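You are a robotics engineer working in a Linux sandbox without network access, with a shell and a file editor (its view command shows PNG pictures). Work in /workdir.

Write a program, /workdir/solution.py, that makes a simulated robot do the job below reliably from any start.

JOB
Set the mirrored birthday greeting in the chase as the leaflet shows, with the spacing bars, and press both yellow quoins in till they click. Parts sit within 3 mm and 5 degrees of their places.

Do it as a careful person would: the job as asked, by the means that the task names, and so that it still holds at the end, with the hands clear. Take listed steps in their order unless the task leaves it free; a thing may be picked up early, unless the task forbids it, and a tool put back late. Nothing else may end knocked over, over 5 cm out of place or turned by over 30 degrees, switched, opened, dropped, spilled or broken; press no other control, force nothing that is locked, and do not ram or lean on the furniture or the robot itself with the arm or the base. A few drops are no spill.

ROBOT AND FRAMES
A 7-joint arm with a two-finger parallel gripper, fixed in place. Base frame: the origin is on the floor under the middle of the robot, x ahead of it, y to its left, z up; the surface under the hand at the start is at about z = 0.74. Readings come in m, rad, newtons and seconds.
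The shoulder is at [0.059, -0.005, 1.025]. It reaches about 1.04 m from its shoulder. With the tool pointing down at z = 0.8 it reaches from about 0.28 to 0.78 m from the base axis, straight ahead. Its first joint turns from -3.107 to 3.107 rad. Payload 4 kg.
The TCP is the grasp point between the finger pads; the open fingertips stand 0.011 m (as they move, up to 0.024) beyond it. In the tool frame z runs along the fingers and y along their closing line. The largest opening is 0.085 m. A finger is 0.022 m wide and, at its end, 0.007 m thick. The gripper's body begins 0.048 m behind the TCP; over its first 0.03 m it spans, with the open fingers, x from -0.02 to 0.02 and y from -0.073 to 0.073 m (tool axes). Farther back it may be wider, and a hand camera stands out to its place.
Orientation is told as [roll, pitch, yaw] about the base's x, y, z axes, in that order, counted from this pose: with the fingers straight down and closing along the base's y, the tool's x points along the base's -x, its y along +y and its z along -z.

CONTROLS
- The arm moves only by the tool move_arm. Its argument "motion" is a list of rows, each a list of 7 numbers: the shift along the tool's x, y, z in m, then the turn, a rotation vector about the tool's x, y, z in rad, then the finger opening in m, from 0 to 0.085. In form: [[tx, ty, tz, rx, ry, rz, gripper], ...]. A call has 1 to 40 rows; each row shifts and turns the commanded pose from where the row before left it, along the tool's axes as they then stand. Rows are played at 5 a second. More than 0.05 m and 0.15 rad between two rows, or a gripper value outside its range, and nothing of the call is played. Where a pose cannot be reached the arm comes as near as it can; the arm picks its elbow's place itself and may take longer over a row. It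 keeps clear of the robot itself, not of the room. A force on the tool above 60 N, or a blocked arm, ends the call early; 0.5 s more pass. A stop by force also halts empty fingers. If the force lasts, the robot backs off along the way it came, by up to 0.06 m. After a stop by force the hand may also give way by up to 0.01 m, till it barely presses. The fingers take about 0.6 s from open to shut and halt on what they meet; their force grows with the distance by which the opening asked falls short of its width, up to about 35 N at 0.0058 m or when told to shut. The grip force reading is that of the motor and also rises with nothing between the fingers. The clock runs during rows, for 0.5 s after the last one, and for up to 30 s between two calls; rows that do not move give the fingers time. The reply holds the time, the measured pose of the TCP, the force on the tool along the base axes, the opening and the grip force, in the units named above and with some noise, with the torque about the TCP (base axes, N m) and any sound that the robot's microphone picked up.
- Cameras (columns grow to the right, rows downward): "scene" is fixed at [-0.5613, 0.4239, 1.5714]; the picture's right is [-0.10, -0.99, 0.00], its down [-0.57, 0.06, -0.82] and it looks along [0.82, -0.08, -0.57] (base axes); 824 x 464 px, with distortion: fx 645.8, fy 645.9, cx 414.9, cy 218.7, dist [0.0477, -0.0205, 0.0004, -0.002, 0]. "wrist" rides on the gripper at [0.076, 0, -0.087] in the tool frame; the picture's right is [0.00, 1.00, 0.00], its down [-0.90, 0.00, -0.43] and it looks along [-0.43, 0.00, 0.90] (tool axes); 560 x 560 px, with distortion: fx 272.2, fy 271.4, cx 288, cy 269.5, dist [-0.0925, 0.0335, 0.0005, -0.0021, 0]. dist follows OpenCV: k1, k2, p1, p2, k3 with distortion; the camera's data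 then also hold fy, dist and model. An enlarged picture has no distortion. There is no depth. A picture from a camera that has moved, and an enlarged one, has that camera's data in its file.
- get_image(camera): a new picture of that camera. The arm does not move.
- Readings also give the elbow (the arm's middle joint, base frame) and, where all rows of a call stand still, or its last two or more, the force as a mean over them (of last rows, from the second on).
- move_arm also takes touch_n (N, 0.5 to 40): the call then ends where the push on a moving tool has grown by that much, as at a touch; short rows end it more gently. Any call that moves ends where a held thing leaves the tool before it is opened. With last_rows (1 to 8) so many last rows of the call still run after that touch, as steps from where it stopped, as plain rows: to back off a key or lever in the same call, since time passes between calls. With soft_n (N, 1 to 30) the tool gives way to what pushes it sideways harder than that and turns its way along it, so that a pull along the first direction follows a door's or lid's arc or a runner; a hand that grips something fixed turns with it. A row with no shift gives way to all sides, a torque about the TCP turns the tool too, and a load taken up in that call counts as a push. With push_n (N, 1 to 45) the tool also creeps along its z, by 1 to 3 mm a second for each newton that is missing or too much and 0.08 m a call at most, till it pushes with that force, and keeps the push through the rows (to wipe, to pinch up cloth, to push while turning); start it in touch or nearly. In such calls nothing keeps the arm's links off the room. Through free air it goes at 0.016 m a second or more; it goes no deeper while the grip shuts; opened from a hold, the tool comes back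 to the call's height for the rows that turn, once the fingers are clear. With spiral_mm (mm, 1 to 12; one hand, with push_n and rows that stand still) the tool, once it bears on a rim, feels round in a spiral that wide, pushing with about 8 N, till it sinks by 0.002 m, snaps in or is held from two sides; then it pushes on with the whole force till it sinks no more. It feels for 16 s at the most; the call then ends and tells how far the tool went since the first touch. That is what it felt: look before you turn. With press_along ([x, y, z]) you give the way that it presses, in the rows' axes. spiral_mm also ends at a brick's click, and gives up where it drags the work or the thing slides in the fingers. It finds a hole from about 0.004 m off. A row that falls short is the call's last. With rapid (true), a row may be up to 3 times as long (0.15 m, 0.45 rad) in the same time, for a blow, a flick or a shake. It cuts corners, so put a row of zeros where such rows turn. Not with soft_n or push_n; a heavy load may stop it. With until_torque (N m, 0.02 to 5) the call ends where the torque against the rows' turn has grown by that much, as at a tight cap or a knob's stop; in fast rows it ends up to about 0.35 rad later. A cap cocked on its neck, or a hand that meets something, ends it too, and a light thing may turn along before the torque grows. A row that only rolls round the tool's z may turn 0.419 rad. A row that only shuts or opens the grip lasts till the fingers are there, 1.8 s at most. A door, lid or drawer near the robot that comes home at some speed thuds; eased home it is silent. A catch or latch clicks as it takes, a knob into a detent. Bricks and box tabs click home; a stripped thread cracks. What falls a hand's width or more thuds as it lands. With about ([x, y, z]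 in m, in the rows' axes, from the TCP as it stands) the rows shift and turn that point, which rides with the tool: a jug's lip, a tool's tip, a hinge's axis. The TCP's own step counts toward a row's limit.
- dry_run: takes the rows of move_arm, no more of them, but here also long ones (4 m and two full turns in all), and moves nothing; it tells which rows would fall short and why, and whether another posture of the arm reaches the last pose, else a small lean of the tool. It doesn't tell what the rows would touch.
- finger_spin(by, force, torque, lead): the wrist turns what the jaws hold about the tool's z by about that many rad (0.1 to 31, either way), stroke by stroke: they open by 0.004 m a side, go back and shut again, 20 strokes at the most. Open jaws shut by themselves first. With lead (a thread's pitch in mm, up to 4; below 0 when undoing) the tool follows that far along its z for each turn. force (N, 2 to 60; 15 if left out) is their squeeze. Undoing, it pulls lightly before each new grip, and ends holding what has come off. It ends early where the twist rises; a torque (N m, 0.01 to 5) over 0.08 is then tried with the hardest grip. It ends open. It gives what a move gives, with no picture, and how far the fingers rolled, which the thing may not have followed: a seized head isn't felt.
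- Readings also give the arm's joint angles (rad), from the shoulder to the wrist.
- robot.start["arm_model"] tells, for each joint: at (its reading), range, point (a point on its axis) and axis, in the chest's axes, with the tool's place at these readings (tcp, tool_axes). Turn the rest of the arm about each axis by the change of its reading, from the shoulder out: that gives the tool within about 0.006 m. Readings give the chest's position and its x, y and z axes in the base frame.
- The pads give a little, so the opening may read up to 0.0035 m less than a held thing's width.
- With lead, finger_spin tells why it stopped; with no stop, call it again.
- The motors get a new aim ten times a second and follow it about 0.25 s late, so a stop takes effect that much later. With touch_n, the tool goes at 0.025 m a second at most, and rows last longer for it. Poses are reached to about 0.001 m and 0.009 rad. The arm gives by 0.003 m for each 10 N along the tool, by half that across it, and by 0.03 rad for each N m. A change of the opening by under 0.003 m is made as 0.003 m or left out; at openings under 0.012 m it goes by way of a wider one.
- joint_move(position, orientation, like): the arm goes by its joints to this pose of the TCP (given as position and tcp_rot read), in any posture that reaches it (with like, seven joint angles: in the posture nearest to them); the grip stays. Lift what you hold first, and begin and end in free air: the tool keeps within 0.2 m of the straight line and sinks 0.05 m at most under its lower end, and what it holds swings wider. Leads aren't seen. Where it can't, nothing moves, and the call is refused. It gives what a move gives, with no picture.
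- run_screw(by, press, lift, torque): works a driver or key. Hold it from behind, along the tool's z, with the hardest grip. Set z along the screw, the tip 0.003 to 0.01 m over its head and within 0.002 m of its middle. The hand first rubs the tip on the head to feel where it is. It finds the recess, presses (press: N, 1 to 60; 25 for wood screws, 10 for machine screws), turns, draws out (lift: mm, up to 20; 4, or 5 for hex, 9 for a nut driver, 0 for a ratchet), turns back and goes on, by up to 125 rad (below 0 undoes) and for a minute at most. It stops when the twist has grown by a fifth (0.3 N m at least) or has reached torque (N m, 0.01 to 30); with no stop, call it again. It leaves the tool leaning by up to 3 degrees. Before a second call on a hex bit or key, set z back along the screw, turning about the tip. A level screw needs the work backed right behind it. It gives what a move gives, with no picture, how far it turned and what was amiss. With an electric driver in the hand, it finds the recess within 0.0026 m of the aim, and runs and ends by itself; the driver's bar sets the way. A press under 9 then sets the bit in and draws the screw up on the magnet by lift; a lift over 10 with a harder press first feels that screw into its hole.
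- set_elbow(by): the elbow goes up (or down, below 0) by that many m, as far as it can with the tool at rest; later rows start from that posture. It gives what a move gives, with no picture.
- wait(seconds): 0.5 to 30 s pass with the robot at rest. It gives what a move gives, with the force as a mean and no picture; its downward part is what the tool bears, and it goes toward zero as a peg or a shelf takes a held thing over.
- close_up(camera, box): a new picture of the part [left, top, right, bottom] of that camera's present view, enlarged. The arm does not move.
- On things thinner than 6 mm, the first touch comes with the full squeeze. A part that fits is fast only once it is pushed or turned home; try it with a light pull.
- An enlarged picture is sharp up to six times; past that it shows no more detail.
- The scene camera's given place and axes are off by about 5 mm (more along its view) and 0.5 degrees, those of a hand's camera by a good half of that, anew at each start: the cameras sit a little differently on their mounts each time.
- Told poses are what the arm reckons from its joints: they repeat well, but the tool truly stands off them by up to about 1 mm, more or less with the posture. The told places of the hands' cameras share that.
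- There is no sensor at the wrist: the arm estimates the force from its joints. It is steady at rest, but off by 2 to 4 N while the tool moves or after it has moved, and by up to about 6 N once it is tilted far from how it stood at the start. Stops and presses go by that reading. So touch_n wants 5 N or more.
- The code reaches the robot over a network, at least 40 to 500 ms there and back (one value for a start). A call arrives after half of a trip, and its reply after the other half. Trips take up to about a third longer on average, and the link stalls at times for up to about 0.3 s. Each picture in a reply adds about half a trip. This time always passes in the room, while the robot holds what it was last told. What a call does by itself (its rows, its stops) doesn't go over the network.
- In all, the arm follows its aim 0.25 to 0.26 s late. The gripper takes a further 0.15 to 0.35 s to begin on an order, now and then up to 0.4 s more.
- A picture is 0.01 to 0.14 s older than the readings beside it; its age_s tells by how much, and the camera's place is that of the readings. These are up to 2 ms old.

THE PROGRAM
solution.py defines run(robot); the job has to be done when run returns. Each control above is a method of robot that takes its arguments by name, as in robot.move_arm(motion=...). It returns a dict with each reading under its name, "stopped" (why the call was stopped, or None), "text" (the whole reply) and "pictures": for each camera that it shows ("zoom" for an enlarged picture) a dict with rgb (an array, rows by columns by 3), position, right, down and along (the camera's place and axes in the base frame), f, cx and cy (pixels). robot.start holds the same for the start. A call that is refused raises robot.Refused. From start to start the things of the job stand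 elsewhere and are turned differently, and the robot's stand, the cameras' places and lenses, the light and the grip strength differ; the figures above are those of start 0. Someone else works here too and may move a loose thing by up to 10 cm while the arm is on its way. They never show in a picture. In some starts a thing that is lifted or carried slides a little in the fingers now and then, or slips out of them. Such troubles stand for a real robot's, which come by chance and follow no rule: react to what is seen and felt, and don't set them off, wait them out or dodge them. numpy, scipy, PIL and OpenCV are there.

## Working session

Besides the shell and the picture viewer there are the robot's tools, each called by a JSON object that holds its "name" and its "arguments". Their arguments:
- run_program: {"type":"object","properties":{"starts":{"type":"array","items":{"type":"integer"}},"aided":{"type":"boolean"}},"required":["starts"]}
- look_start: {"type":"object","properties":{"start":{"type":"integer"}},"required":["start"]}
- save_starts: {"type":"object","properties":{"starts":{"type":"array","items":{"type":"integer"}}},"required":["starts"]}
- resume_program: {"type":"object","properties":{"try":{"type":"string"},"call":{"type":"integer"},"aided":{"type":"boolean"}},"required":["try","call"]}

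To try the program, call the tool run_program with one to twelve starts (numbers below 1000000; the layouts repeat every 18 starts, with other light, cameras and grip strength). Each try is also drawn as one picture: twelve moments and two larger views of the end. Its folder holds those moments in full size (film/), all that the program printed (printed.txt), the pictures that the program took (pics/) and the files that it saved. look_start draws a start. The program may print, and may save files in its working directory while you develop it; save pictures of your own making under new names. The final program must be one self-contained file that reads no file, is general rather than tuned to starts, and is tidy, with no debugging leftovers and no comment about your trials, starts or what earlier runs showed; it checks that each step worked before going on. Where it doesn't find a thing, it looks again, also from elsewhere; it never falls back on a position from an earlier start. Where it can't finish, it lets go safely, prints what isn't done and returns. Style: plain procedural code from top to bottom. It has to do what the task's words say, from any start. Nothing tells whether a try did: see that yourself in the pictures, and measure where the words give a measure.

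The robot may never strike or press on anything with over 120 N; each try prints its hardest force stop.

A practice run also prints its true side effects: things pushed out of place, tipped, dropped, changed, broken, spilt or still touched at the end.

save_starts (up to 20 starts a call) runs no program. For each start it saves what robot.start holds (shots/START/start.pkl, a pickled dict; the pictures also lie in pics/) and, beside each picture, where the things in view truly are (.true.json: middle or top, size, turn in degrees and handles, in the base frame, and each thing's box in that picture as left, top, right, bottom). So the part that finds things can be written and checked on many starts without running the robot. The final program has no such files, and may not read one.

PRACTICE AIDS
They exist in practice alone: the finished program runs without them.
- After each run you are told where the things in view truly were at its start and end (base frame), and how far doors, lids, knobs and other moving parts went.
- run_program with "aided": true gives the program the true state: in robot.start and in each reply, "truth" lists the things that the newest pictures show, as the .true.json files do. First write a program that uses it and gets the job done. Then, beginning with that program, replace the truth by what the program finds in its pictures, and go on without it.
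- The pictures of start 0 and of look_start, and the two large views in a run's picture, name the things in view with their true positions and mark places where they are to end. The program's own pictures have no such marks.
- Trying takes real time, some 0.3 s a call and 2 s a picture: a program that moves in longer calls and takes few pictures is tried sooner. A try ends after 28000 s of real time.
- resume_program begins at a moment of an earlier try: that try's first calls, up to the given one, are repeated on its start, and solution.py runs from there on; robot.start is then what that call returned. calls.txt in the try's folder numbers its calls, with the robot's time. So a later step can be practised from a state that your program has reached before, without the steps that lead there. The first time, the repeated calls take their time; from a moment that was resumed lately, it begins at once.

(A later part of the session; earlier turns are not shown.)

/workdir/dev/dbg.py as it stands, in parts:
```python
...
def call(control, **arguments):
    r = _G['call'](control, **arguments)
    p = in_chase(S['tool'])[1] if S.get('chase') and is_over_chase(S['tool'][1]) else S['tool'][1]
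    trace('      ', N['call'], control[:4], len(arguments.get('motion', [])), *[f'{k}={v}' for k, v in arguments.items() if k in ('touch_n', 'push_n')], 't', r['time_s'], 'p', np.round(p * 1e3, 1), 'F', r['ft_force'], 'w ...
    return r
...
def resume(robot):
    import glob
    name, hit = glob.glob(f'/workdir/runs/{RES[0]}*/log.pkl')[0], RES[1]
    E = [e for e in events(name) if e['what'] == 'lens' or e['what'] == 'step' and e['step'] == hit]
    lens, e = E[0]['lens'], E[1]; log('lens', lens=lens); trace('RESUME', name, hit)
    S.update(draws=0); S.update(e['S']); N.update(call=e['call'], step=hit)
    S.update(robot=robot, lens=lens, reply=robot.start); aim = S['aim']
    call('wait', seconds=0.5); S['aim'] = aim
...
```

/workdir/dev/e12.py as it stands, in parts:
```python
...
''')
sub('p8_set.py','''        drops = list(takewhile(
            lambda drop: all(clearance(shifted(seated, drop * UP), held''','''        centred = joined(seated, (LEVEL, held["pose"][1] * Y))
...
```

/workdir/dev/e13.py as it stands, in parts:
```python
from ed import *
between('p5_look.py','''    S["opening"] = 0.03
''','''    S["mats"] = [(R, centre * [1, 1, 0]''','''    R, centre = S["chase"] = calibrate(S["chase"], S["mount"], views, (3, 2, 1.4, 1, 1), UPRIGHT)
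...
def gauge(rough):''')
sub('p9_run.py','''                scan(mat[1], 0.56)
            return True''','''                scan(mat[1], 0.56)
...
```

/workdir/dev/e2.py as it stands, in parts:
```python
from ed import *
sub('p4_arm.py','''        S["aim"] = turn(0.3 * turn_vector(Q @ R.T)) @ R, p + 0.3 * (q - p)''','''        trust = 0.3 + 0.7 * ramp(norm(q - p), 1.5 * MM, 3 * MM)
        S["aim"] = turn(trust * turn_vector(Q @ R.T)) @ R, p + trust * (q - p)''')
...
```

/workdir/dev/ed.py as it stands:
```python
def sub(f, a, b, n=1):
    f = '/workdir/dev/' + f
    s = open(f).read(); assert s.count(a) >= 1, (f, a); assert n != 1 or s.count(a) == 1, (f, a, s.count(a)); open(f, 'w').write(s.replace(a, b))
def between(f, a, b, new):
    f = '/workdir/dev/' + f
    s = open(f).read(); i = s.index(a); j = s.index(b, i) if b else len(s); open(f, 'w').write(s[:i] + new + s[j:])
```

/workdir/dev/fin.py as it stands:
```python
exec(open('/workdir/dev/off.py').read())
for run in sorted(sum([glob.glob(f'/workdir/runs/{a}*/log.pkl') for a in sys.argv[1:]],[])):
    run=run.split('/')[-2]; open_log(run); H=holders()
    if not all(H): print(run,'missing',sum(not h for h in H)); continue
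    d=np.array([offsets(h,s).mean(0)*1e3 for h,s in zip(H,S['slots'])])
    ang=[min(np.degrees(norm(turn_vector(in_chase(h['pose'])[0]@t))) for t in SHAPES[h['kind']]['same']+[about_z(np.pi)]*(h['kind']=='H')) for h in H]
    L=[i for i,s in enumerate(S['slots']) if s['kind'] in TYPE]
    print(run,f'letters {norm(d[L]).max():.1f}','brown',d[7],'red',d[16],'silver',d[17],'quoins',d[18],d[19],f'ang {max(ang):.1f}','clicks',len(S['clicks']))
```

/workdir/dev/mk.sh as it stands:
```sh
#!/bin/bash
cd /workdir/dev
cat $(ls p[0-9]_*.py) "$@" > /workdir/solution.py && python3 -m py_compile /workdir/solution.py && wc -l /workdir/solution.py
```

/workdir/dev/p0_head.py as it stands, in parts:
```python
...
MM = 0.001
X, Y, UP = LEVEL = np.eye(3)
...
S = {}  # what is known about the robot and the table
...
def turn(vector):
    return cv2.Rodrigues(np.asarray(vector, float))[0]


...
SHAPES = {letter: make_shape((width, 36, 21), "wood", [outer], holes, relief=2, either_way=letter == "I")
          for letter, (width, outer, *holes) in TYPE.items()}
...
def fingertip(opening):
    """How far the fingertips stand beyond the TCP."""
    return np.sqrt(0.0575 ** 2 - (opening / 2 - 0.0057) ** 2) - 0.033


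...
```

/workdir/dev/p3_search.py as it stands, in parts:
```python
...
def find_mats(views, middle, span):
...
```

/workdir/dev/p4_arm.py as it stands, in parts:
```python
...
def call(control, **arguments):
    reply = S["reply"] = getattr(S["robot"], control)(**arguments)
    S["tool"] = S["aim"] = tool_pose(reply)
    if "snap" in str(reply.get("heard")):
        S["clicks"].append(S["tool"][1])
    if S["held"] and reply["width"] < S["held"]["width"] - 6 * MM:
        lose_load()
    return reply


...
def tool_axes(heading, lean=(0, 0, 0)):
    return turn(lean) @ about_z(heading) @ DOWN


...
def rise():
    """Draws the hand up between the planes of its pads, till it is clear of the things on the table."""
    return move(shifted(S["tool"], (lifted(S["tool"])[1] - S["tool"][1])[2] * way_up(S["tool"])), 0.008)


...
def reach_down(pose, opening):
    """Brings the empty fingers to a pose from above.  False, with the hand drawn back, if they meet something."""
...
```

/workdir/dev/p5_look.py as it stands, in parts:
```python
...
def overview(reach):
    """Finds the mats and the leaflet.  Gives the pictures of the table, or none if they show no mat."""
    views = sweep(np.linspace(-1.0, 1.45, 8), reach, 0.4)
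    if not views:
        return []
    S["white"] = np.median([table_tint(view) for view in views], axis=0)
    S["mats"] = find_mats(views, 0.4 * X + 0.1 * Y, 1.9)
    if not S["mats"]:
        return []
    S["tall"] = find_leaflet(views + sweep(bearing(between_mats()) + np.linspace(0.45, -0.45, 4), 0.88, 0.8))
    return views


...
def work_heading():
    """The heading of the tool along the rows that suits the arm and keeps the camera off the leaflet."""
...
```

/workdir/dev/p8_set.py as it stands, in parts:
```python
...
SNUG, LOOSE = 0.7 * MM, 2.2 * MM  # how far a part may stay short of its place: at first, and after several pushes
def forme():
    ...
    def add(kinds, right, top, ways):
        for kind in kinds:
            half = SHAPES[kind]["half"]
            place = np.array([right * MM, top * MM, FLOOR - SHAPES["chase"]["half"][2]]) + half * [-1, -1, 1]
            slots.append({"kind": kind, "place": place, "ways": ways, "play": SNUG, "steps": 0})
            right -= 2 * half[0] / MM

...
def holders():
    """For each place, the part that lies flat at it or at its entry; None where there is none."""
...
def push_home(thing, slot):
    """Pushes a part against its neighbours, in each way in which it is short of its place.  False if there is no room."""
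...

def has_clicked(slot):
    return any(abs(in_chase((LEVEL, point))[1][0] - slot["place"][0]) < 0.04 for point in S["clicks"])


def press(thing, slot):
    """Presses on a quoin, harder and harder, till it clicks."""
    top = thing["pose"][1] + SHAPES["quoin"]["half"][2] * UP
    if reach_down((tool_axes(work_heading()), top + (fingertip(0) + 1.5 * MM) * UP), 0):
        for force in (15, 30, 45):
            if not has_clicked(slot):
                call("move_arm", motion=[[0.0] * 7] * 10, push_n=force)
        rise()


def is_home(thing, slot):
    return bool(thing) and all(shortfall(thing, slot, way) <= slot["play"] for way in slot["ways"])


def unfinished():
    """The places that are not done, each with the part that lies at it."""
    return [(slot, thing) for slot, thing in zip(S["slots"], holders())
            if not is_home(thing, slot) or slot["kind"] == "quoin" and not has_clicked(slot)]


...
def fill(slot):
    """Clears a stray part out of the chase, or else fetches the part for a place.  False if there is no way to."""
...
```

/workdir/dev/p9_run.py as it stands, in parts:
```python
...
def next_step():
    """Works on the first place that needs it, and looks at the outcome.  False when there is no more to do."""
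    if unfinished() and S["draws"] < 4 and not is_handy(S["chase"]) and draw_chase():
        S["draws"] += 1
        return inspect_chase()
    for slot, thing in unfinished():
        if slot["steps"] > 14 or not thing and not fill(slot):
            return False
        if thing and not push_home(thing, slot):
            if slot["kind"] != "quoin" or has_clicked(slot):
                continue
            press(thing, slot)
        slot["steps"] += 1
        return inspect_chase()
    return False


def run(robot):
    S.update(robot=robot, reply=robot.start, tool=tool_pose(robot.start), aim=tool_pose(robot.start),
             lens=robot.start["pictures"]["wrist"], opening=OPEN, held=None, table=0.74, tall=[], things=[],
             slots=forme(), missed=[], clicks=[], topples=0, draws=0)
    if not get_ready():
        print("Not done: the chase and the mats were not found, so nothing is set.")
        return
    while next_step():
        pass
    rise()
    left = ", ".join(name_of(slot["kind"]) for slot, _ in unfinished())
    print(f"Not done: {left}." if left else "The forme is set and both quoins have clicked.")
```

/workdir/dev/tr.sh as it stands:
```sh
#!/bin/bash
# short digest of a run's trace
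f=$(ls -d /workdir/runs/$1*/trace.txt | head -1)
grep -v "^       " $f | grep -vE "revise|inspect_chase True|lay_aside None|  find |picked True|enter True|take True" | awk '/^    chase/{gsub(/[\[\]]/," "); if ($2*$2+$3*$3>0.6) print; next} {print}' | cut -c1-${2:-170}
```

```bash
cd /workdir/runs; grep -h "^       " 0[23]*/trace.txt | awk -F'\\] ' '{print $NF}' | sed 's/[0-9.]\+/N/g' | sort | uniq -c | sort -rn | head -20; grep -B3 -A3 "pop" 0[0-3]*/trace.txt | cut -c1-170 | head -60; sed -n 750,760p 031_start104/calls.txt | cut -c1-200
```

```text
  17653  
    133 stopped in row N: the force on the tool changed by as much as was ask 
     95 stopped in row N: the force on the tool changed by as much as was aske 
     41  snap
     12 stopped in row N: the held thing left the tool; the commanded pose is  
      3 stopped in row N: the held thing left the tool; the commanded pose is 
      1  pop
      1           ~~~~~^^^^^^^^
      1           ^^^^^^^^^^^^^^^^^^^^^^^^^^^^^^^^^^^^^^^^^^
      1                                   ~~~~~~^^^^^^^
      1                                                  ~~~~^^^^^^^
031_start104/trace.txt-       754 move 5 touch_n=7 t 1545.7 p [ 46.4 -49.2  38.8] F [-1.0, 0.3, 0.9] w 0.0 j [-0.24 -0.14]  
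031_start104/trace.txt-       755 move 10 push_n=15 t 1548.3 p [ 45.4 -49.3  38.4] F [-1.4, -3.0, 14.3] w 0.0 j [-0.24 -0.15]  
031_start104/trace.txt-       756 move 10 push_n=30 t 1551.0 p [ 45.7 -49.4  37. ] F [-5.7, -7.4, 29.8] w 0.0 j [-0.24 -0.15]  snap
031_start104/trace.txt:       757 move 4 t 1552.4 p [ 46.8 -49.1  47. ] F [-0.6, 2.0, 0.5] w 0.0 j [-0.24 -0.14]  pop
031_start104/trace.txt-       758 move 11 t 1555.2 p [475.9 339.4 912.1] F [-0.8, 0.6, 0.2] w 0.0853 j [-0.29  0.14]  snap
031_start104/trace.txt-       760 move 10 t 1558.2 p [352.1 424.5 912.7] F [-0.8, 1.3, 0.0] w 0.0853 j [-0.3  -0.15]  
031_start104/trace.txt-    chase [-0.07  0.09] -0.00
750 1538.2 s close_up
751 1541.0 s move_arm
752 1541.1 s close_up
753 1544.1 s move_arm
754 1545.7 s move_arm
755 1548.3 s move_arm
756 1551.0 s move_arm
757 1552.4 s move_arm
758 1555.2 s move_arm
759 1555.4 s close_up
760 1558.2 s move_arm
```

```bash
cd /workdir/dev && cat > e15.py <<'E'
from ed import *
sub('p4_arm.py','''    if "snap" in str(reply.get("heard")):
        S["clicks"].append(S["tool"][1])
''','''    heard = str(reply.get("heard"))  # a quoin snaps as it locks, and pops if it comes free again
    S["locked"] = max(S["locked"] + heard.count("snap") - heard.count("pop"), 0)
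''')
between('p8_set.py','def has_clicked(slot):','def is_home(thing, slot):','''def needs_press(slot):
    """Whether a quoin is yet to lock.  Where it is in doubt which one hasn't, they are pressed in turn."""
    presses = [other["presses"] for other, thing in zip(S["slots"], holders()) if thing and other["kind"] == "quoin"]
    return slot["kind"] == "quoin" and S["locked"] < len(presses) and slot["presses"] == min(presses)


def press(thing):
    """Presses on a quoin, harder and harder, till it clicks."""
    top, locked = thing["pose"][1] + SHAPES["quoin"]["half"][2] * UP, S["locked"]
    if reach_down((tool_axes(work_heading()), top + (fingertip(0) + 1.5 * MM) * UP), 0):
        for force in (15, 30, 45):
            if S["locked"] <= locked:
                call("move_arm", motion=[[0.0] * 7] * 10, push_n=force)
        rise()


''')
sub('p8_set.py','''    return [(slot, thing) for slot, thing in zip(S["slots"], holders())
            if not is_home(thing, slot) or slot["kind"] == "quoin" and not has_clicked(slot)]
''','''    return [(slot, thing) for slot, thing in zip(S["slots"], holders()) if not is_home(thing, slot) or needs_press(slot)]
''')
sub('p8_set.py','''"play": SNUG, "steps": 0})''','''"play": SNUG, "steps": 0, "presses": 0})''')
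sub('p9_run.py','''        if slot["steps"] > 14 or not thing and not fill(slot):
            return False
        if thing and not push_home(thing, slot):
            if slot["kind"] != "quoin" or has_clicked(slot):
                continue
            press(thing, slot)
''','''        if slot["steps"] > 14:
            return False
        if not thing and not fill(slot):
            slot["steps"] += 4
            overview(0.62)
        if thing and not push_home(thing, slot):
            if not needs_press(slot):
                continue
            press(thing)
            slot["presses"] += 1
''')
sub('p9_run.py','clicks=[]','locked=0')
sub('p5_look.py','''    S["mats"] = find_mats(views, 0.4 * X + 0.1 * Y, 1.9)
    if not S["mats"]:
        return []
''','''    mats = find_mats(views, 0.4 * X + 0.1 * Y, 1.9)
    if not mats:
        return []
    S["mats"] = mats
''')
sub('dbg.py',"S.update(draws=0); S.update(e['S']);","S.update(draws=0, locked=0); S.update(e['S']); [k.setdefault('presses', 0) for k in S['slots']];")
sub('fin.py',"len(S['clicks'])","S.get('locked',len(S.get('clicks',[])))")
E
python3 e15.py; cat ed.py; sed -n '/def needs_press/,/def neighbours/p' p8_set.py
```

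```text
def sub(f, a, b, n=1):
    f = '/workdir/dev/' + f
    s = open(f).read(); assert s.count(a) >= 1, (f, a); assert n != 1 or s.count(a) == 1, (f, a, s.count(a)); open(f, 'w').write(s.replace(a, b))
def between(f, a, b, new):
    f = '/workdir/dev/' + f
    s = open(f).read(); i = s.index(a); j = s.index(b, i) if b else len(s); open(f, 'w').write(s[:i] + new + s[j:])
def needs_press(slot):
    """Whether a quoin is yet to lock.  Where it is in doubt which one hasn't, they are pressed in turn."""
    presses = [other["presses"] for other, thing in zip(S["slots"], holders()) if thing and other["kind"] == "quoin"]
    return slot["kind"] == "quoin" and S["locked"] < len(presses) and slot["presses"] == min(presses)


def press(thing):
    """Presses on a quoin, harder and harder, till it clicks."""
    top, locked = thing["pose"][1] + SHAPES["quoin"]["half"][2] * UP, S["locked"]
    if reach_down((tool_axes(work_heading()), top + (fingertip(0) + 1.5 * MM) * UP), 0):
        for force in (15, 30, 45):
            if S["locked"] <= locked:
                call("move_arm", motion=[[0.0] * 7] * 10, push_n=force)
        rise()


def is_home(thing, slot):
    return bool(thing) and all(shortfall(thing, slot, way) <= slot["play"] for way in slot["ways"])


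def unfinished():
    """The places that are not done, each with the part that lies at it."""
    return [(slot, thing) for slot, thing in zip(S["slots"], holders()) if not is_home(thing, slot) or needs_press(slot)]


def neighbours(thing):
```

```bash
cd /workdir/dev && cat > e16.py <<'E'
from ed import *
sub('p8_set.py','def press(thing):','def press(thing, slot):')
sub('p8_set.py','''                call("move_arm", motion=[[0.0] * 7] * 10, push_n=force)
        rise()
''','''                call("move_arm", motion=[[0.0] * 7] * 10, push_n=force)
        rise()
    slot["presses"] += 1
    if S["locked"] > locked:
        slot["play"] = 3 * MM
''')
sub('p9_run.py','''            press(thing)
            slot["presses"] += 1
''','''            press(thing, slot)
''')
sub('p5_look.py','''0.88, 0.8))
''','''0.88, 0.8)) or S["tall"]
''')
E
python3 e16.py; ./mk.sh dbg.py; python3 -m pyflakes ../solution.py | head
```

```text
1885 /workdir/solution.py
python3.13: No module named pyflakes
```

{"name": "run_program", "arguments": {"starts": [98,112,121,124,125,126,127,131,133,135,136,134]}}

```text
start 98: the program ran to its end; ended at 2093 s after 947 calls; force stops 0; side effects: none; picture: runs/032_start98/film.png
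truly, at the start (base frame, m): steel chase middle [0.479, 0.353, 0.75], turned 105.0 degrees; star block middle [0.478, 0.038, 0.752], turned -15.0 degrees; letter h block middle [0.213, 0.543, 0.761], turned -54.0 degrees; letter a block middle [0.115, 0.537, 0.761], turned -47.0 degrees; letter p block middle [0.292, 0.604, 0.761], turned 157.0 degrees; letter p block middle [0.61, 0.076, 0.761], turned 23.0 degrees; letter y block middle [0.38, 0.512, 0.761], turned -51.0 degrees; star block middle [0.232, 0.337, 0.757], turned 13.0 degrees; letter b block middle [0.34, 0.579, 0.761], turned -126.0 degrees; letter i block middle [0.186, 0.609, 0.761], turned -48.0 degrees; letter r block middle [0.534, 0.067, 0.761], turned -31.0 degrees; letter t block middle [0.158, 0.507, 0.761], turned -149.0 degrees; letter h block middle [0.265, 0.516, 0.761], turned 157.0 degrees; letter d block middle [0.544, 0.132, 0.761], turned -147.0 degrees; letter a block middle [0.214, 0.442, 0.761], turned -137.0 degrees; letter y block middle [0.334, 0.454, 0.761], turned 175.0 degrees
truly, at the end (base frame, m): steel chase middle [0.479, 0.353, 0.75], turned 105.0 degrees; star block middle [0.457, 0.279, 0.758], turned 105.0 degrees; letter h block middle [0.426, 0.397, 0.758], turned 105.0 degrees; letter a block middle [0.432, 0.373, 0.758], turned 105.0 degrees; letter p block middle [0.444, 0.329, 0.758], turned 105.0 degrees; letter p block middle [0.439, 0.349, 0.758], turned 105.0 degrees; letter y block middle [0.45, 0.306, 0.758], turned 105.0 degrees; star block middle [0.419, 0.423, 0.758], turned 105.0 degrees; letter b block middle [0.464, 0.44, 0.758], turned 105.0 degrees; letter i block middle [0.469, 0.423, 0.758], turned -75.0 degrees; letter r block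 middle [0.473, 0.406, 0.758], turned 105.0 degrees; letter t block middle [0.479, 0.386, 0.758], turned 105.0 degrees; letter h block middle [0.484, 0.364, 0.758], turned 105.0 degrees; letter d block middle [0.491, 0.341, 0.758], turned 105.0 degrees; letter a block middle [0.498, 0.316, 0.758], turned 105.0 degrees; letter y block middle [0.505, 0.29, 0.758], turned 105.0 degrees
Not done: brown bar.
steps 59 calls 947 views 252 cpu 132

start 112: the program ran to its end; ended at 1530 s after 799 calls; force stops 0; side effects: none; picture: runs/032_start112/film.png
truly, at the start (base frame, m): steel chase middle [0.571, 0.286, 0.75], turned -135.0 degrees; star block middle [0.738, 0.068, 0.761], turned -9.0 degrees; letter h block middle [0.319, 0.509, 0.761], turned -52.0 degrees; letter a block middle [0.326, 0.597, 0.761], turned -49.0 degrees; letter p block middle [0.381, 0.411, 0.761], turned -112.0 degrees; letter p block middle [0.661, 0.059, 0.761], turned -58.0 degrees; letter y block middle [0.285, 0.397, 0.761], turned -80.0 degrees; star block middle [0.459, 0.436, 0.761], turned 165.0 degrees; letter b block middle [0.347, 0.363, 0.761], turned -164.0 degrees; letter i block middle [0.224, 0.497, 0.761], turned -76.0 degrees; letter r block middle [0.681, 0.01, 0.761], turned 135.0 degrees; letter t block middle [0.262, 0.456, 0.761], turned -41.0 degrees; letter h block middle [0.371, 0.641, 0.758], turned 170.0 degrees; letter d block middle [0.604, 0.101, 0.761], turned 117.0 degrees; letter a block middle [0.18, 0.524, 0.758], turned -109.0 degrees; letter y block middle [0.47, 0.535, 0.758], turned 127.0 degrees
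truly, at the end (base frame, m): steel chase middle [0.571, 0.286, 0.75], turned -135.0 degrees; star block middle [0.541, 0.198, 0.758], turned -135.0 degrees; letter h block middle [0.56, 0.218, 0.758], turned -135.0 degrees; letter a block middle [0.594, 0.321, 0.758], turned -135.0 degrees; letter p block middle [0.609, 0.268, 0.758], turned -135.0 degrees; letter p block middle [0.594, 0.253, 0.758], turned -135.0 degrees; letter y block middle [0.626, 0.284, 0.758], turned -135.0 degrees; star block middle [0.646, 0.304, 0.758], turned -135.0 degrees; letter b block middle [0.504, 0.23, 0.758], turned -135.0 degrees; letter i block middle [0.516, 0.242, 0.758], turned -135.0 degrees; letter r block middle [0.528, 0.254, 0.758], turned -135.0 degrees; letter t block middle [0.543, 0.269, 0.758], turned -135.0 degrees; letter h block middle [0.559, 0.285, 0.758], turned -135.0 degrees; letter d block middle [0.576, 0.302, 0.758], turned -135.0 degrees; letter a block middle [0.578, 0.236, 0.758], turned -135.0 degrees; letter y block middle [0.613, 0.339, 0.758], turned -135.0 degrees
The forme is set and both quoins have clicked.
steps 48 calls 799 views 205 cpu 91

start 121: the program ran to its end; ended at 1873 s after 862 calls; force stops 0; side effects: none; picture: runs/032_start121/film.png
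truly, at the start (base frame, m): steel chase middle [0.462, 0.421, 0.75], turned -53.0 degrees; star block middle [0.602, -0.02, 0.752], turned 179.0 degrees; letter h block middle [0.219, 0.62, 0.761], turned -54.0 degrees; letter a block middle [0.088, 0.572, 0.758], turned 72.0 degrees; letter p block middle [0.363, 0.595, 0.761], turned -4.0 degrees; letter p block middle [0.601, 0.079, 0.761], turned -147.0 degrees; letter y block middle [0.199, 0.523, 0.761], turned -52.0 degrees; star block middle [0.297, 0.529, 0.761], turned -45.0 degrees; letter b block middle [0.157, 0.723, 0.751], turned -56.0 degrees; letter i block middle [0.18, 0.665, 0.761], turned -44.0 degrees; letter r block middle [0.533, 0.068, 0.752], turned -15.0 degrees; letter t block middle [0.157, 0.593, 0.761], turned 157.0 degrees; letter h block middle [0.121, 0.632, 0.761], turned 155.0 degrees; letter d block middle [0.516, 0.214, 0.761], turned 120.0 degrees; letter a block middle [0.28, 0.591, 0.761], turned 156.0 degrees; letter y block middle [0.298, 0.695, 0.761], turned 85.0 degrees
truly, at the end (base frame, m): steel chase middle [0.462, 0.421, 0.75], turned -53.0 degrees; star block middle [0.544, 0.378, 0.758], turned -53.0 degrees; letter h block middle [0.461, 0.408, 0.758], turned -53.0 degrees; letter a block middle [0.512, 0.42, 0.758], turned -53.0 degrees; letter p block middle [0.498, 0.439, 0.758], turned -53.0 degrees; letter p block middle [0.485, 0.456, 0.758], turned -53.0 degrees; letter y block middle [0.471, 0.475, 0.758], turned -53.0 degrees; star block middle [0.454, 0.497, 0.758], turned -53.0 degrees; letter b block middle [0.508, 0.346, 0.758], turned -53.0 degrees; letter i block middle [0.498, 0.36, 0.758], turned -53.0 degrees; letter r block middle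 [0.487, 0.374, 0.758], turned -53.0 degrees; letter t block middle [0.474, 0.391, 0.758], turned -53.0 degrees; letter h block middle [0.528, 0.4, 0.758], turned -53.0 degrees; letter d block middle [0.446, 0.428, 0.758], turned -53.0 degrees; letter a block middle [0.43, 0.449, 0.758], turned -53.0 degrees; letter y block middle [0.414, 0.47, 0.758], turned -53.0 degrees
The silver bar slipped out of the fingers.
The silver bar caught on its way in.
The forme is set and both quoins have clicked.
steps 48 calls 862 views 227 cpu 91

start 124: the program ran to its end; ended at 1805 s after 832 calls; force stops 0; side effects: none; picture: runs/032_start124/film.png
truly, at the start (base frame, m): steel chase middle [0.495, 0.323, 0.75], turned 58.0 degrees; star block middle [0.679, -0.128, 0.752], turned 2.0 degrees; letter h block middle [0.255, 0.598, 0.761], turned 127.0 degrees; letter a block middle [0.148, 0.491, 0.761], turned -43.0 degrees; letter p block middle [0.334, 0.514, 0.761], turned -37.0 degrees; letter p block middle [0.579, 0.008, 0.761], turned 124.0 degrees; letter y block middle [0.088, 0.476, 0.757], turned 135.0 degrees; star block middle [0.33, 0.419, 0.761], turned -41.0 degrees; letter b block middle [0.376, 0.482, 0.761], turned 12.0 degrees; letter i block middle [0.296, 0.552, 0.761], turned -146.0 degrees; letter r block middle [0.517, -0.013, 0.752], turned -78.0 degrees; letter t block middle [0.17, 0.354, 0.752], turned 174.0 degrees; letter h block middle [0.395, 0.566, 0.752], turned -154.0 degrees; letter d block middle [0.466, 0.063, 0.752], turned 139.0 degrees; letter a block middle [0.267, 0.34, 0.761], turned -74.0 degrees; letter y block middle [0.272, 0.455, 0.761], turned -15.0 degrees
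truly, at the end (base frame, m): steel chase middle [0.495, 0.323, 0.75], turned 58.0 degrees; star block middle [0.427, 0.288, 0.758], turned 58.0 degrees; letter h block middle [0.491, 0.392, 0.758], turned 58.0 degrees; letter a block middle [0.477, 0.37, 0.758], turned 58.0 degrees; letter p block middle [0.454, 0.332, 0.758], turned 58.0 degrees; letter p block middle [0.465, 0.35, 0.758], turned 58.0 degrees; letter y block middle [0.441, 0.312, 0.758], turned 58.0 degrees; star block middle [0.505, 0.415, 0.758], turned 58.0 degrees; letter b block middle [0.548, 0.393, 0.758], turned 58.0 degrees; letter i block middle [0.539, 0.379, 0.758], turned -122.0 degrees; letter r block middle [0.53, 0.364, 0.758], turned 58.0 degrees; letter t block middle [0.518, 0.345, 0.758], turned 58.0 degrees; letter h block middle [0.507, 0.327, 0.758], turned 58.0 degrees; letter d block middle [0.494, 0.306, 0.758], turned 58.0 degrees; letter a block middle [0.48, 0.284, 0.758], turned 58.0 degrees; letter y block middle [0.466, 0.261, 0.758], turned 58.0 degrees
The forme is set and both quoins have clicked.
steps 48 calls 832 views 223 cpu 94

start 125: the program ran to its end; ended at 2160 s after 914 calls; force stops 0; side effects: none; picture: runs/032_start125/film.png
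truly, at the start (base frame, m): steel chase middle [0.5, 0.346, 0.75], turned -45.0 degrees; star block middle [0.596, -0.019, 0.752], turned -6.0 degrees; letter h block middle [0.281, 0.522, 0.761], turned -13.0 degrees; letter a block middle [0.199, 0.417, 0.752], turned -107.0 degrees; letter p block middle [0.38, 0.639, 0.75], turned 59.0 degrees; letter p block middle [0.696, 0.054, 0.761], turned 18.0 degrees; letter y block middle [0.156, 0.513, 0.761], turned -83.0 degrees; star block middle [0.337, 0.412, 0.761], turned 82.0 degrees; letter b block middle [0.436, 0.591, 0.751], turned -79.0 degrees; letter i block middle [0.203, 0.542, 0.761], turned 91.0 degrees; letter r block middle [0.624, 0.098, 0.761], turned -46.0 degrees; letter t block middle [0.247, 0.482, 0.761], turned -150.0 degrees; letter h block middle [0.301, 0.687, 0.761], turned -139.0 degrees; letter d block middle [0.606, 0.211, 0.758], turned -10.0 degrees; letter a block middle [0.477, 0.528, 0.758], turned -25.0 degrees; letter y block middle [0.313, 0.341, 0.758], turned 2.0 degrees
truly, at the end (base frame, m): steel chase middle [0.5, 0.346, 0.75], turned -45.0 degrees; star block middle [0.587, 0.315, 0.758], turned -45.0 degrees; letter h block middle [0.501, 0.333, 0.758], turned -45.0 degrees; letter a block middle [0.55, 0.352, 0.758], turned -45.0 degrees; letter p block middle [0.519, 0.384, 0.758], turned -45.0 degrees; letter p block middle [0.533, 0.369, 0.758], turned -45.0 degrees; letter y block middle [0.502, 0.401, 0.758], turned -45.0 degrees; star block middle [0.482, 0.42, 0.758], turned -45.0 degrees; letter b block middle [0.556, 0.278, 0.758], turned -45.0 degrees; letter i block middle [0.544, 0.29, 0.758], turned 135.0 degrees; letter r block middle [0.532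, 0.303, 0.758], turned -45.0 degrees; letter t block middle [0.517, 0.318, 0.758], turned -45.0 degrees; letter h block middle [0.568, 0.334, 0.758], turned -45.0 degrees; letter d block middle [0.484, 0.351, 0.758], turned -45.0 degrees; letter a block middle [0.465, 0.369, 0.758], turned -45.0 degrees; letter y block middle [0.447, 0.388, 0.758], turned -45.0 degrees
The letter T slipped out of the fingers.
The red bar caught on its way in.
The quoin slipped out of the fingers.
The forme is set and both quoins have clicked.
steps 50 calls 914 views 242 cpu 95

start 126: the program ran to its end; ended at 2139 s after 961 calls; force stops 0; side effects: none; picture: runs/032_start126/film.png
truly, at the start (base frame, m): steel chase middle [0.548, 0.291, 0.75], turned -151.0 degrees; star block middle [0.733, -0.144, 0.752], turned 148.0 degrees; letter h block middle [0.305, 0.55, 0.761], turned -32.0 degrees; letter a block middle [0.257, 0.374, 0.757], turned 6.0 degrees; letter p block middle [0.217, 0.527, 0.761], turned 13.0 degrees; letter p block middle [0.616, 0.016, 0.757], turned -176.0 degrees; letter y block middle [0.346, 0.439, 0.761], turned 148.0 degrees; star block middle [0.435, 0.407, 0.761], turned -79.0 degrees; letter b block middle [0.414, 0.486, 0.761], turned -25.0 degrees; letter i block middle [0.185, 0.426, 0.746], turned 41.0 degrees; letter r block middle [0.775, -0.07, 0.758], turned 3.0 degrees; letter t block middle [0.292, 0.46, 0.761], turned -66.0 degrees; letter h block middle [0.366, 0.62, 0.761], turned 60.0 degrees; letter d block middle [0.825, 0.005, 0.761], turned 51.0 degrees; letter a block middle [0.4, 0.54, 0.761], turned 140.0 degrees; letter y block middle [0.499, 0.509, 0.757], turned 175.0 degrees
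truly, at the end (base frame, m): steel chase middle [0.548, 0.291, 0.75], turned -151.0 degrees; star block middle [0.624, 0.289, 0.758], turned -151.0 degrees; letter h block middle [0.518, 0.229, 0.758], turned -151.0 degrees; letter a block middle [0.579, 0.319, 0.758], turned -151.0 degrees; letter p block middle [0.561, 0.253, 0.758], turned -151.0 degrees; letter p block middle [0.579, 0.264, 0.758], turned -151.0 degrees; letter y block middle [0.6, 0.275, 0.758], turned -151.0 degrees; star block middle [0.494, 0.216, 0.758], turned -151.0 degrees; letter b block middle [0.467, 0.255, 0.758], turned -151.0 degrees; letter i block middle [0.482, 0.264, 0.758], turned -151.0 degrees; letter r block middle [0.497, 0.272, 0.758], turned -151.0 degrees; letter t block middle [0.516, 0.283, 0.758], turned -151.0 degrees; letter h block middle [0.535, 0.294, 0.758], turned -151.0 degrees; letter d block middle [0.557, 0.306, 0.758], turned -151.0 degrees; letter a block middle [0.54, 0.241, 0.758], turned -151.0 degrees; letter y block middle [0.602, 0.332, 0.758], turned -151.0 degrees
The letter A slipped out of the fingers.
The forme is set and both quoins have clicked.
steps 56 calls 961 views 254 cpu 108

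start 127: the program ran to its end; ended at 2148 s after 957 calls; force stops 0; side effects: none; picture: runs/032_start127/film.png
truly, at the start (base frame, m): steel chase middle [0.483, -0.178, 0.75], turned 165.0 degrees; star block middle [0.273, -0.6, 0.752], turned -49.0 degrees; letter h block middle [0.292, 0.126, 0.756], turned -119.0 degrees; letter a block middle [0.434, 0.133, 0.761], turned -151.0 degrees; letter p block middle [0.459, 0.242, 0.758], turned -39.0 degrees; letter p block middle [0.283, -0.482, 0.752], turned 37.0 degrees; letter y block middle [0.529, 0.123, 0.761], turned 9.0 degrees; star block middle [0.488, 0.004, 0.761], turned -42.0 degrees; letter b block middle [0.528, 0.052, 0.761], turned 84.0 degrees; letter i block middle [0.344, 0.102, 0.761], turned -13.0 degrees; letter r block middle [0.382, -0.554, 0.761], turned -6.0 degrees; letter t block middle [0.351, 0.188, 0.761], turned 28.0 degrees; letter h block middle [0.547, 0.2, 0.761], turned -66.0 degrees; letter d block middle [0.349, -0.309, 0.752], turned -78.0 degrees; letter a block middle [0.35, 0.021, 0.761], turned -91.0 degrees; letter y block middle [0.407, 0.03, 0.761], turned 71.0 degrees
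truly, at the end (base frame, m): steel chase middle [0.483, -0.178, 0.75], turned 165.0 degrees; star block middle [0.535, -0.233, 0.758], turned 165.0 degrees; letter h block middle [0.476, -0.168, 0.758], turned 165.0 degrees; letter a block middle [0.442, -0.208, 0.758], turned 165.0 degrees; letter p block middle [0.465, -0.215, 0.758], turned 165.0 degrees; letter p block middle [0.486, -0.22, 0.758], turned 165.0 degrees; letter y block middle [0.55, -0.188, 0.758], turned 165.0 degrees; star block middle [0.392, -0.195, 0.758], turned 165.0 degrees; letter b block middle [0.4, -0.147, 0.758], turned 165.0 degrees; letter i block middle [0.417, -0.152, 0.758], turned -15.0 degrees; letter r block middle [0.434, -0.156, 0.758], turned 165.0 degrees; letter t block middle [0.454, -0.162, 0.758], turned 165.0 degrees; letter h block middle [0.418, -0.202, 0.758], turned 165.0 degrees; letter d block middle [0.499, -0.174, 0.758], turned 165.0 degrees; letter a block middle [0.524, -0.181, 0.758], turned 165.0 degrees; letter y block middle [0.508, -0.226, 0.758], turned 165.0 degrees
The grip on the letter D missed.
The forme is set and both quoins have clicked.
steps 51 calls 957 views 252 cpu 134

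start 131: the program ran to its end; ended at 1699 s after 845 calls; force stops 0; side effects: none; picture: runs/032_start131/film.png
truly, at the start (base frame, m): steel chase middle [0.571, 0.383, 0.75], turned -46.0 degrees; star block middle [0.619, 0.077, 0.756], turned -144.0 degrees; letter h block middle [0.285, 0.569, 0.761], turned 55.0 degrees; letter a block middle [0.216, 0.464, 0.752], turned -139.0 degrees; letter p block middle [0.176, 0.542, 0.761], turned 106.0 degrees; letter p block middle [0.694, 0.105, 0.761], turned 131.0 degrees; letter y block middle [0.409, 0.565, 0.761], turned 104.0 degrees; star block middle [0.438, 0.485, 0.761], turned 173.0 degrees; letter b block middle [0.472, 0.565, 0.761], turned -32.0 degrees; letter i block middle [0.303, 0.49, 0.761], turned 28.0 degrees; letter r block middle [0.834, 0.042, 0.755], turned 175.0 degrees; letter t block middle [0.261, 0.513, 0.761], turned -35.0 degrees; letter h block middle [0.292, 0.683, 0.761], turned -63.0 degrees; letter d block middle [0.603, 0.166, 0.761], turned 171.0 degrees; letter a block middle [0.256, 0.642, 0.761], turned -140.0 degrees; letter y block middle [0.35, 0.51, 0.761], turned 64.0 degrees
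truly, at the end (base frame, m): steel chase middle [0.571, 0.383, 0.75], turned -46.0 degrees; star block middle [0.554, 0.458, 0.758], turned -46.0 degrees; letter h block middle [0.639, 0.37, 0.758], turned -46.0 degrees; letter a block middle [0.621, 0.388, 0.758], turned -46.0 degrees; letter p block middle [0.59, 0.421, 0.758], turned -46.0 degrees; letter p block middle [0.604, 0.406, 0.758], turned -46.0 degrees; letter y block middle [0.518, 0.427, 0.758], turned -46.0 degrees; star block middle [0.657, 0.351, 0.758], turned -46.0 degrees; letter b block middle [0.625, 0.315, 0.758], turned -46.0 degrees; letter i block middle [0.613, 0.327, 0.758], turned -46.0 degrees; letter r block middle [0.601, 0.339, 0.758], turned -46.0 degrees; letter t block middle [0.587, 0.355, 0.758], turned -46.0 degrees; letter h block middle [0.571, 0.371, 0.758], turned -46.0 degrees; letter d block middle [0.554, 0.389, 0.758], turned -46.0 degrees; letter a block middle [0.536, 0.407, 0.758], turned -46.0 degrees; letter y block middle [0.574, 0.438, 0.758], turned -46.0 degrees
The letter Y slipped out of the fingers.
The silver bar slipped out of the fingers.
The forme is set and both quoins have clicked.
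steps 49 calls 845 views 217 cpu 79

start 133: the program ran to its end; ended at 1808 s after 875 calls; force stops 0; side effects: none; picture: runs/032_start133/film.png
truly, at the start (base frame, m): steel chase middle [0.492, -0.071, 0.75], turned -91.0 degrees; star block middle [0.344, -0.522, 0.752], turned -85.0 degrees; letter h block middle [0.504, 0.226, 0.761], turned -96.0 degrees; letter a block middle [0.402, 0.293, 0.761], turned -88.0 degrees; letter p block middle [0.576, 0.216, 0.761], turned -78.0 degrees; letter p block middle [0.306, -0.329, 0.752], turned 88.0 degrees; letter y block middle [0.573, 0.163, 0.761], turned -30.0 degrees; star block middle [0.506, 0.122, 0.761], turned -157.0 degrees; letter b block middle [0.568, 0.099, 0.761], turned -51.0 degrees; letter i block middle [0.484, 0.279, 0.761], turned -171.0 degrees; letter r block middle [0.314, -0.439, 0.752], turned -124.0 degrees; letter t block middle [0.55, 0.299, 0.761], turned 10.0 degrees; letter h block middle [0.629, 0.302, 0.752], turned -2.0 degrees; letter d block middle [0.41, -0.259, 0.761], turned -58.0 degrees; letter a block middle [0.434, 0.112, 0.761], turned 146.0 degrees; letter y block middle [0.45, 0.174, 0.761], turned 147.0 degrees
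truly, at the end (base frame, m): steel chase middle [0.492, -0.071, 0.75], turned -91.0 degrees; star block middle [0.533, -0.006, 0.758], turned -91.0 degrees; letter h block middle [0.531, -0.128, 0.758], turned -91.0 degrees; letter a block middle [0.531, -0.102, 0.758], turned -91.0 degrees; letter p block middle [0.531, -0.078, 0.758], turned -91.0 degrees; letter p block middle [0.532, -0.057, 0.758], turned -91.0 degrees; letter y block middle [0.532, -0.034, 0.758], turned -91.0 degrees; star block middle [0.53, -0.155, 0.758], turned -91.0 degrees; letter b block middle [0.482, -0.158, 0.758], turned -91.0 degrees; letter i block middle [0.482, -0.141, 0.758], turned -91.0 degrees; letter r block middle [0.483, -0.124, 0.758], turned -91.0 degrees; letter t block middle [0.483, -0.102, 0.758], turned -91.0 degrees; letter h block middle [0.483, -0.08, 0.758], turned -91.0 degrees; letter d block middle [0.484, -0.056, 0.758], turned -91.0 degrees; letter a block middle [0.484, -0.03, 0.758], turned -91.0 degrees; letter y block middle [0.485, -0.003, 0.758], turned -91.0 degrees
The letter P slipped out of the fingers.
The grip on the letter B missed.
The silver bar slipped out of the fingers.
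The forme is set and both quoins have clicked.
steps 52 calls 875 views 234 cpu 96

start 135: the program ran to its end; ended at 1901 s after 857 calls; force stops 0; side effects: none; picture: runs/032_start135/film.png
truly, at the start (base frame, m): steel chase middle [0.445, 0.358, 0.75], turned -47.0 degrees; star block middle [0.579, -0.038, 0.752], turned 175.0 degrees; letter h block middle [0.158, 0.503, 0.761], turned 38.0 degrees; letter a block middle [0.112, 0.527, 0.761], turned -43.0 degrees; letter p block middle [0.241, 0.318, 0.75], turned 90.0 degrees; letter p block middle [0.526, -0.005, 0.752], turned 12.0 degrees; letter y block middle [0.29, 0.525, 0.761], turned -135.0 degrees; star block middle [0.373, 0.515, 0.761], turned -24.0 degrees; letter b block middle [0.358, 0.572, 0.758], turned -63.0 degrees; letter i block middle [0.216, 0.562, 0.761], turned 136.0 degrees; letter r block middle [0.537, 0.096, 0.761], turned -87.0 degrees; letter t block middle [0.113, 0.456, 0.758], turned 175.0 degrees; letter h block middle [0.272, 0.639, 0.761], turned 141.0 degrees; letter d block middle [0.513, 0.158, 0.761], turned 98.0 degrees; letter a block middle [0.289, 0.433, 0.761], turned -42.0 degrees; letter y block middle [0.196, 0.409, 0.761], turned 155.0 degrees
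truly, at the end (base frame, m): steel chase middle [0.445, 0.358, 0.75], turned -47.0 degrees; star block middle [0.43, 0.433, 0.758], turned -47.0 degrees; letter h block middle [0.513, 0.343, 0.758], turned -47.0 degrees; letter a block middle [0.495, 0.362, 0.758], turned -47.0 degrees; letter p block middle [0.465, 0.395, 0.758], turned -47.0 degrees; letter p block middle [0.479, 0.379, 0.758], turned -47.0 degrees; letter y block middle [0.449, 0.412, 0.758], turned -47.0 degrees; star block middle [0.531, 0.323, 0.758], turned -47.0 degrees; letter b block middle [0.498, 0.288, 0.758], turned -47.0 degrees; letter i block middle [0.487, 0.3, 0.758], turned 133.0 degrees; letter r block middle [0.475, 0.313, 0.758], turned -47.0 degrees; letter t block middle [0.46, 0.329, 0.758], turned -47.0 degrees; letter h block middle [0.445, 0.345, 0.758], turned -47.0 degrees; letter d block middle [0.429, 0.363, 0.758], turned -47.0 degrees; letter a block middle [0.411, 0.382, 0.758], turned -47.0 degrees; letter y block middle [0.393, 0.402, 0.758], turned -47.0 degrees
The grip on the letter P missed.
The forme is set and both quoins have clicked.
steps 51 calls 857 views 226 cpu 80

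start 136: the program ran to its end; ended at 1770 s after 861 calls; force stops 0; side effects: none; picture: runs/032_start136/film.png
truly, at the start (base frame, m): steel chase middle [0.528, -0.039, 0.75], turned -92.0 degrees; star block middle [0.343, -0.384, 0.757], turned 155.0 degrees; letter h block middle [0.335, 0.349, 0.752], turned -142.0 degrees; letter a block middle [0.336, 0.269, 0.752], turned -55.0 degrees; letter p block middle [0.574, 0.274, 0.761], turned -164.0 degrees; letter p block middle [0.397, -0.459, 0.75], turned -96.0 degrees; letter y block middle [0.402, 0.223, 0.761], turned -93.0 degrees; star block middle [0.574, 0.219, 0.761], turned -178.0 degrees; letter b block middle [0.568, 0.136, 0.761], turned -67.0 degrees; letter i block middle [0.469, 0.276, 0.761], turned -176.0 degrees; letter r block middle [0.313, -0.457, 0.752], turned -166.0 degrees; letter t block middle [0.415, 0.324, 0.761], turned -48.0 degrees; letter h block middle [0.556, 0.365, 0.761], turned 72.0 degrees; letter d block middle [0.331, -0.232, 0.752], turned -162.0 degrees; letter a block middle [0.402, 0.163, 0.761], turned -89.0 degrees; letter y block middle [0.502, 0.225, 0.761], turned -63.0 degrees
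truly, at the end (base frame, m): steel chase middle [0.528, -0.039, 0.75], turned -92.0 degrees; star block middle [0.57, 0.025, 0.758], turned -92.0 degrees; letter h block middle [0.519, -0.048, 0.758], turned -92.0 degrees; letter a block middle [0.567, -0.071, 0.758], turned -92.0 degrees; letter p block middle [0.567, -0.047, 0.758], turned -92.0 degrees; letter p block middle [0.568, -0.026, 0.758], turned -92.0 degrees; letter y block middle [0.522, 0.029, 0.758], turned -92.0 degrees; star block middle [0.565, -0.124, 0.758], turned -92.0 degrees; letter b block middle [0.517, -0.126, 0.758], turned -92.0 degrees; letter i block middle [0.518, -0.109, 0.758], turned 88.0 degrees; letter r block middle [0.518, -0.092, 0.758], turned -92.0 degrees; letter t block middle [0.519, -0.07, 0.758], turned -92.0 degrees; letter h block middle [0.566, -0.097, 0.758], turned -92.0 degrees; letter d block middle [0.52, -0.024, 0.758], turned -92.0 degrees; letter a block middle [0.521, 0.002, 0.758], turned -92.0 degrees; letter y block middle [0.569, -0.003, 0.758], turned -92.0 degrees
The letter Y slipped out of the fingers.
The forme is set and both quoins have clicked.
steps 49 calls 861 views 230 cpu 90

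start 134: the program ran to its end; ended at 1717 s after 792 calls; force stops 0; side effects: none; picture: runs/032_start134/film.png
truly, at the start (base frame, m): steel chase middle [0.479, 0.353, 0.75], turned 105.0 degrees; star block middle [0.478, 0.038, 0.752], turned -15.0 degrees; letter h block middle [0.213, 0.543, 0.761], turned -54.0 degrees; letter a block middle [0.115, 0.537, 0.761], turned -47.0 degrees; letter p block middle [0.292, 0.604, 0.761], turned 157.0 degrees; letter p block middle [0.61, 0.076, 0.761], turned 23.0 degrees; letter y block middle [0.38, 0.512, 0.761], turned -51.0 degrees; star block middle [0.232, 0.337, 0.757], turned 13.0 degrees; letter b block middle [0.34, 0.579, 0.761], turned -126.0 degrees; letter i block middle [0.186, 0.609, 0.761], turned -48.0 degrees; letter r block middle [0.534, 0.067, 0.761], turned -31.0 degrees; letter t block middle [0.158, 0.507, 0.761], turned -149.0 degrees; letter h block middle [0.265, 0.516, 0.761], turned 157.0 degrees; letter d block middle [0.544, 0.132, 0.761], turned -147.0 degrees; letter a block middle [0.214, 0.442, 0.761], turned -137.0 degrees; letter y block middle [0.334, 0.454, 0.761], turned 175.0 degrees
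truly, at the end (base frame, m): steel chase middle [0.479, 0.353, 0.75], turned 105.0 degrees; star block middle [0.419, 0.423, 0.758], turned 105.0 degrees; letter h block middle [0.484, 0.364, 0.758], turned 105.0 degrees; letter a block middle [0.432, 0.373, 0.758], turned 105.0 degrees; letter p block middle [0.444, 0.329, 0.758], turned 105.0 degrees; letter p block middle [0.438, 0.349, 0.758], turned 105.0 degrees; letter y block middle [0.45, 0.306, 0.758], turned 105.0 degrees; star block middle [0.457, 0.279, 0.758], turned 105.0 degrees; letter b block middle [0.464, 0.44, 0.758], turned 105.0 degrees; letter i block middle [0.469, 0.423, 0.758], turned -75.0 degrees; letter r block middle [0.473, 0.406, 0.758], turned 105.0 degrees; letter t block middle [0.479, 0.385, 0.758], turned 105.0 degrees; letter h block middle [0.426, 0.397, 0.758], turned 105.0 degrees; letter d block middle [0.491, 0.34, 0.758], turned 105.0 degrees; letter a block middle [0.497, 0.315, 0.758], turned 105.0 degrees; letter y block middle [0.504, 0.29, 0.758], turned 105.0 degrees
The star block slipped out of the fingers.
The letter A slipped out of the fingers.
The letter P slipped out of the fingers.
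The forme is set and both quoins have clicked.
steps 48 calls 792 views 202 cpu 91
```

```bash
cd /workdir/dev; python3 fin.py 032; ./tr.sh 032_start98 150 | grep -E "STEP|PRINT|push_for" | sed -n '20,200p' | grep -A1 -E "brown" | tail -50
```

```text
032_start112 letters 0.5 brown [-0.71 -0.39  0.  ] red [ 0.52 -0.24 -0.  ] silver [-0.55  0.25  0.  ] quoins [ 0.29 -0.38  0.  ] [ 0.07 -0.41  0.  ] ang 0.7 clicks 2
032_start121 letters 0.5 brown [-0.15 -0.16 -0.01] red [-0.31 -0.26 -0.01] silver [-0.13  0.27 -0.01] quoins [ 0.12 -0.42 -0.01] [-0.05 -0.39 -0.01] ang 0.6 clicks 2
032_start124 letters 0.3 brown [ 0.4   0.08 -0.  ] red [ 0.85 -0.26 -0.  ] silver [ 0.52  0.48 -0.01] quoins [ 0.06 -0.39 -0.01] [-0.05 -0.54 -0.01] ang 1.1 clicks 2
032_start125 letters 0.5 brown [-0.14 -0.44 -0.01] red [ 0.07 -0.31 -0.01] silver [ 0.3   0.16 -0.02] quoins [ 0.07 -0.45 -0.02] [-0.15 -0.44 -0.02] ang 0.7 clicks 2
032_start126 letters 0.5 brown [-0.16 -0.46  0.  ] red [-0.59 -0.15 -0.  ] silver [ 0.    0.41 -0.01] quoins [ 0.12 -0.43 -0.01] [-0.   -0.44 -0.01] ang 0.4 clicks 2
032_start127 letters 0.4 brown [-0.12 -0.5   0.  ] red [-0.1  -0.99  0.  ] silver [0.84 0.07 0.  ] quoins [ 0.2  -0.35  0.01] [ 0.08 -0.32  0.01] ang 0.6 clicks 2
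032_start131 letters 0.5 brown [-0.42 -0.53  0.01] red [ 0.4  -0.11  0.01] silver [0.61 0.16 0.  ] quoins [ 0.02 -0.35  0.  ] [-0.16 -0.39  0.  ] ang 0.7 clicks 2
032_start133 letters 0.5 brown [-0.45 -0.09  0.  ] red [ 0.76 -0.24 -0.  ] silver [ 0.46  0.   -0.  ] quoins [ 0.12 -0.47  0.  ] [-0.07 -0.49 -0.  ] ang 0.8 clicks 2
032_start134 letters 0.4 brown [ 0.33 -0.02  0.01] red [ 0.45 -0.09  0.02] silver [0.02 0.58 0.02] quoins [ 0.01 -0.42  0.01] [-0.01 -0.42  0.02] ang 0.6 clicks 2
032_start135 letters 0.4 brown [-0.69 -0.6   0.01] red [ 0.8  -0.42  0.  ] silver [ 0.55 -0.12 -0.95] quoins [ 0.16 -0.43  0.01] [ 0.05 -0.17  0.01] ang 1.0 clicks 2
032_start136 letters 0.4 brown [-0.31 -0.46 -0.02] red [ 0.14 -0.41 -0.02] silver [ 0.64  0.12 -0.02] quoins [ 0.11 -0.46 -0.02] [-0.06 -0.4  -0.02] ang 0.9 clicks 2
032_start98 letters 0.4 brown [-0.39 -0.32  0.01] red [ 0.72 -0.96  0.02] silver [ 0.41 -0.4   0.01] quoins [ 0.04 -0.44  0.01] [-0.12 -0.37  0.01] ang 1.3 clicks 2
STEP 14 call 299 slot 7 brown bar None None cpu 36
STEP 15 call 324 slot 7 brown bar bro:0.65 in(4.4,-2.6,3.0) y179.9 t0 [ -4.63 -18.28   0.  ] cpu 38
  push_for (0, array([  4.38, -22.08,   4.  ]), array([-0.  , 21.48, -0.  ]), 90)
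--
STEP 31 call 552 slot 7 brown bar bro:0.60 in(8.9,14.8,3.0) y179.0 t0 [-0.17 -2.32  0.01] cpu 59
  push_for None
--
STEP 35 call 619 slot 7 brown bar None None cpu 69
STEP 36 call 662 slot 7 brown bar None None cpu 87
STEP 37 call 670 slot 7 brown bar bro:0.65 in(9.0,14.5,3.0) y-1.0 t0 [-0.15 -2.68  0.01] cpu 89
  push_for None
--
STEP 38 call 682 slot 7 brown bar bro:0.75 in(8.8,14.9,3.0) y-1.1 t0 [-0.38 -2.41  0.01] cpu 91
  push_for None
--
STEP 45 call 806 slot 7 brown bar bro:0.74 in(8.5,15.2,3.0) y-1.3 t0 [-0.69 -2.37  0.01] cpu 111
  push_for None
--
STEP 46 call 813 slot 7 brown bar bro:0.78 in(9.5,15.0,3.0) y-1.3 t0 [ 0.33 -2.67  0.01] cpu 112
  push_for None
--
STEP 47 call 820 slot 7 brown bar bro:0.73 in(8.8,15.1,3.0) y-1.1 t0 [-0.34 -2.27  0.01] cpu 114
  push_for None
--
STEP 49 call 834 slot 7 brown bar bro:0.74 in(9.5,15.1,3.0) y-1.4 t0 [ 0.36 -2.68  0.01] cpu 117
  push_for None
--
STEP 52 call 873 slot 7 brown bar bro:0.71 in(8.4,14.3,3.0) y-0.6 t0 [-0.63 -2.22  0.01] cpu 122
  push_for None
--
STEP 54 call 889 slot 7 brown bar bro:0.71 in(8.7,14.3,3.0) y-0.6 t0 [-0.39 -2.22  0.01] cpu 125
  push_for None
--
STEP 55 call 909 slot 7 brown bar bro:0.72 in(8.6,14.1,3.0) y-0.5 t0 [-0.49 -2.24  0.01] cpu 127
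  push_for None
--
STEP 58 call 946 slot 7 brown bar bro:0.74 in(8.6,15.3,3.0) y-1.3 t0 [-0.55 -2.33  0.01] cpu 132
  push_for None
PRINT Not done: brown bar.
PRINT steps 59 calls 947 views 252 cpu 132
```

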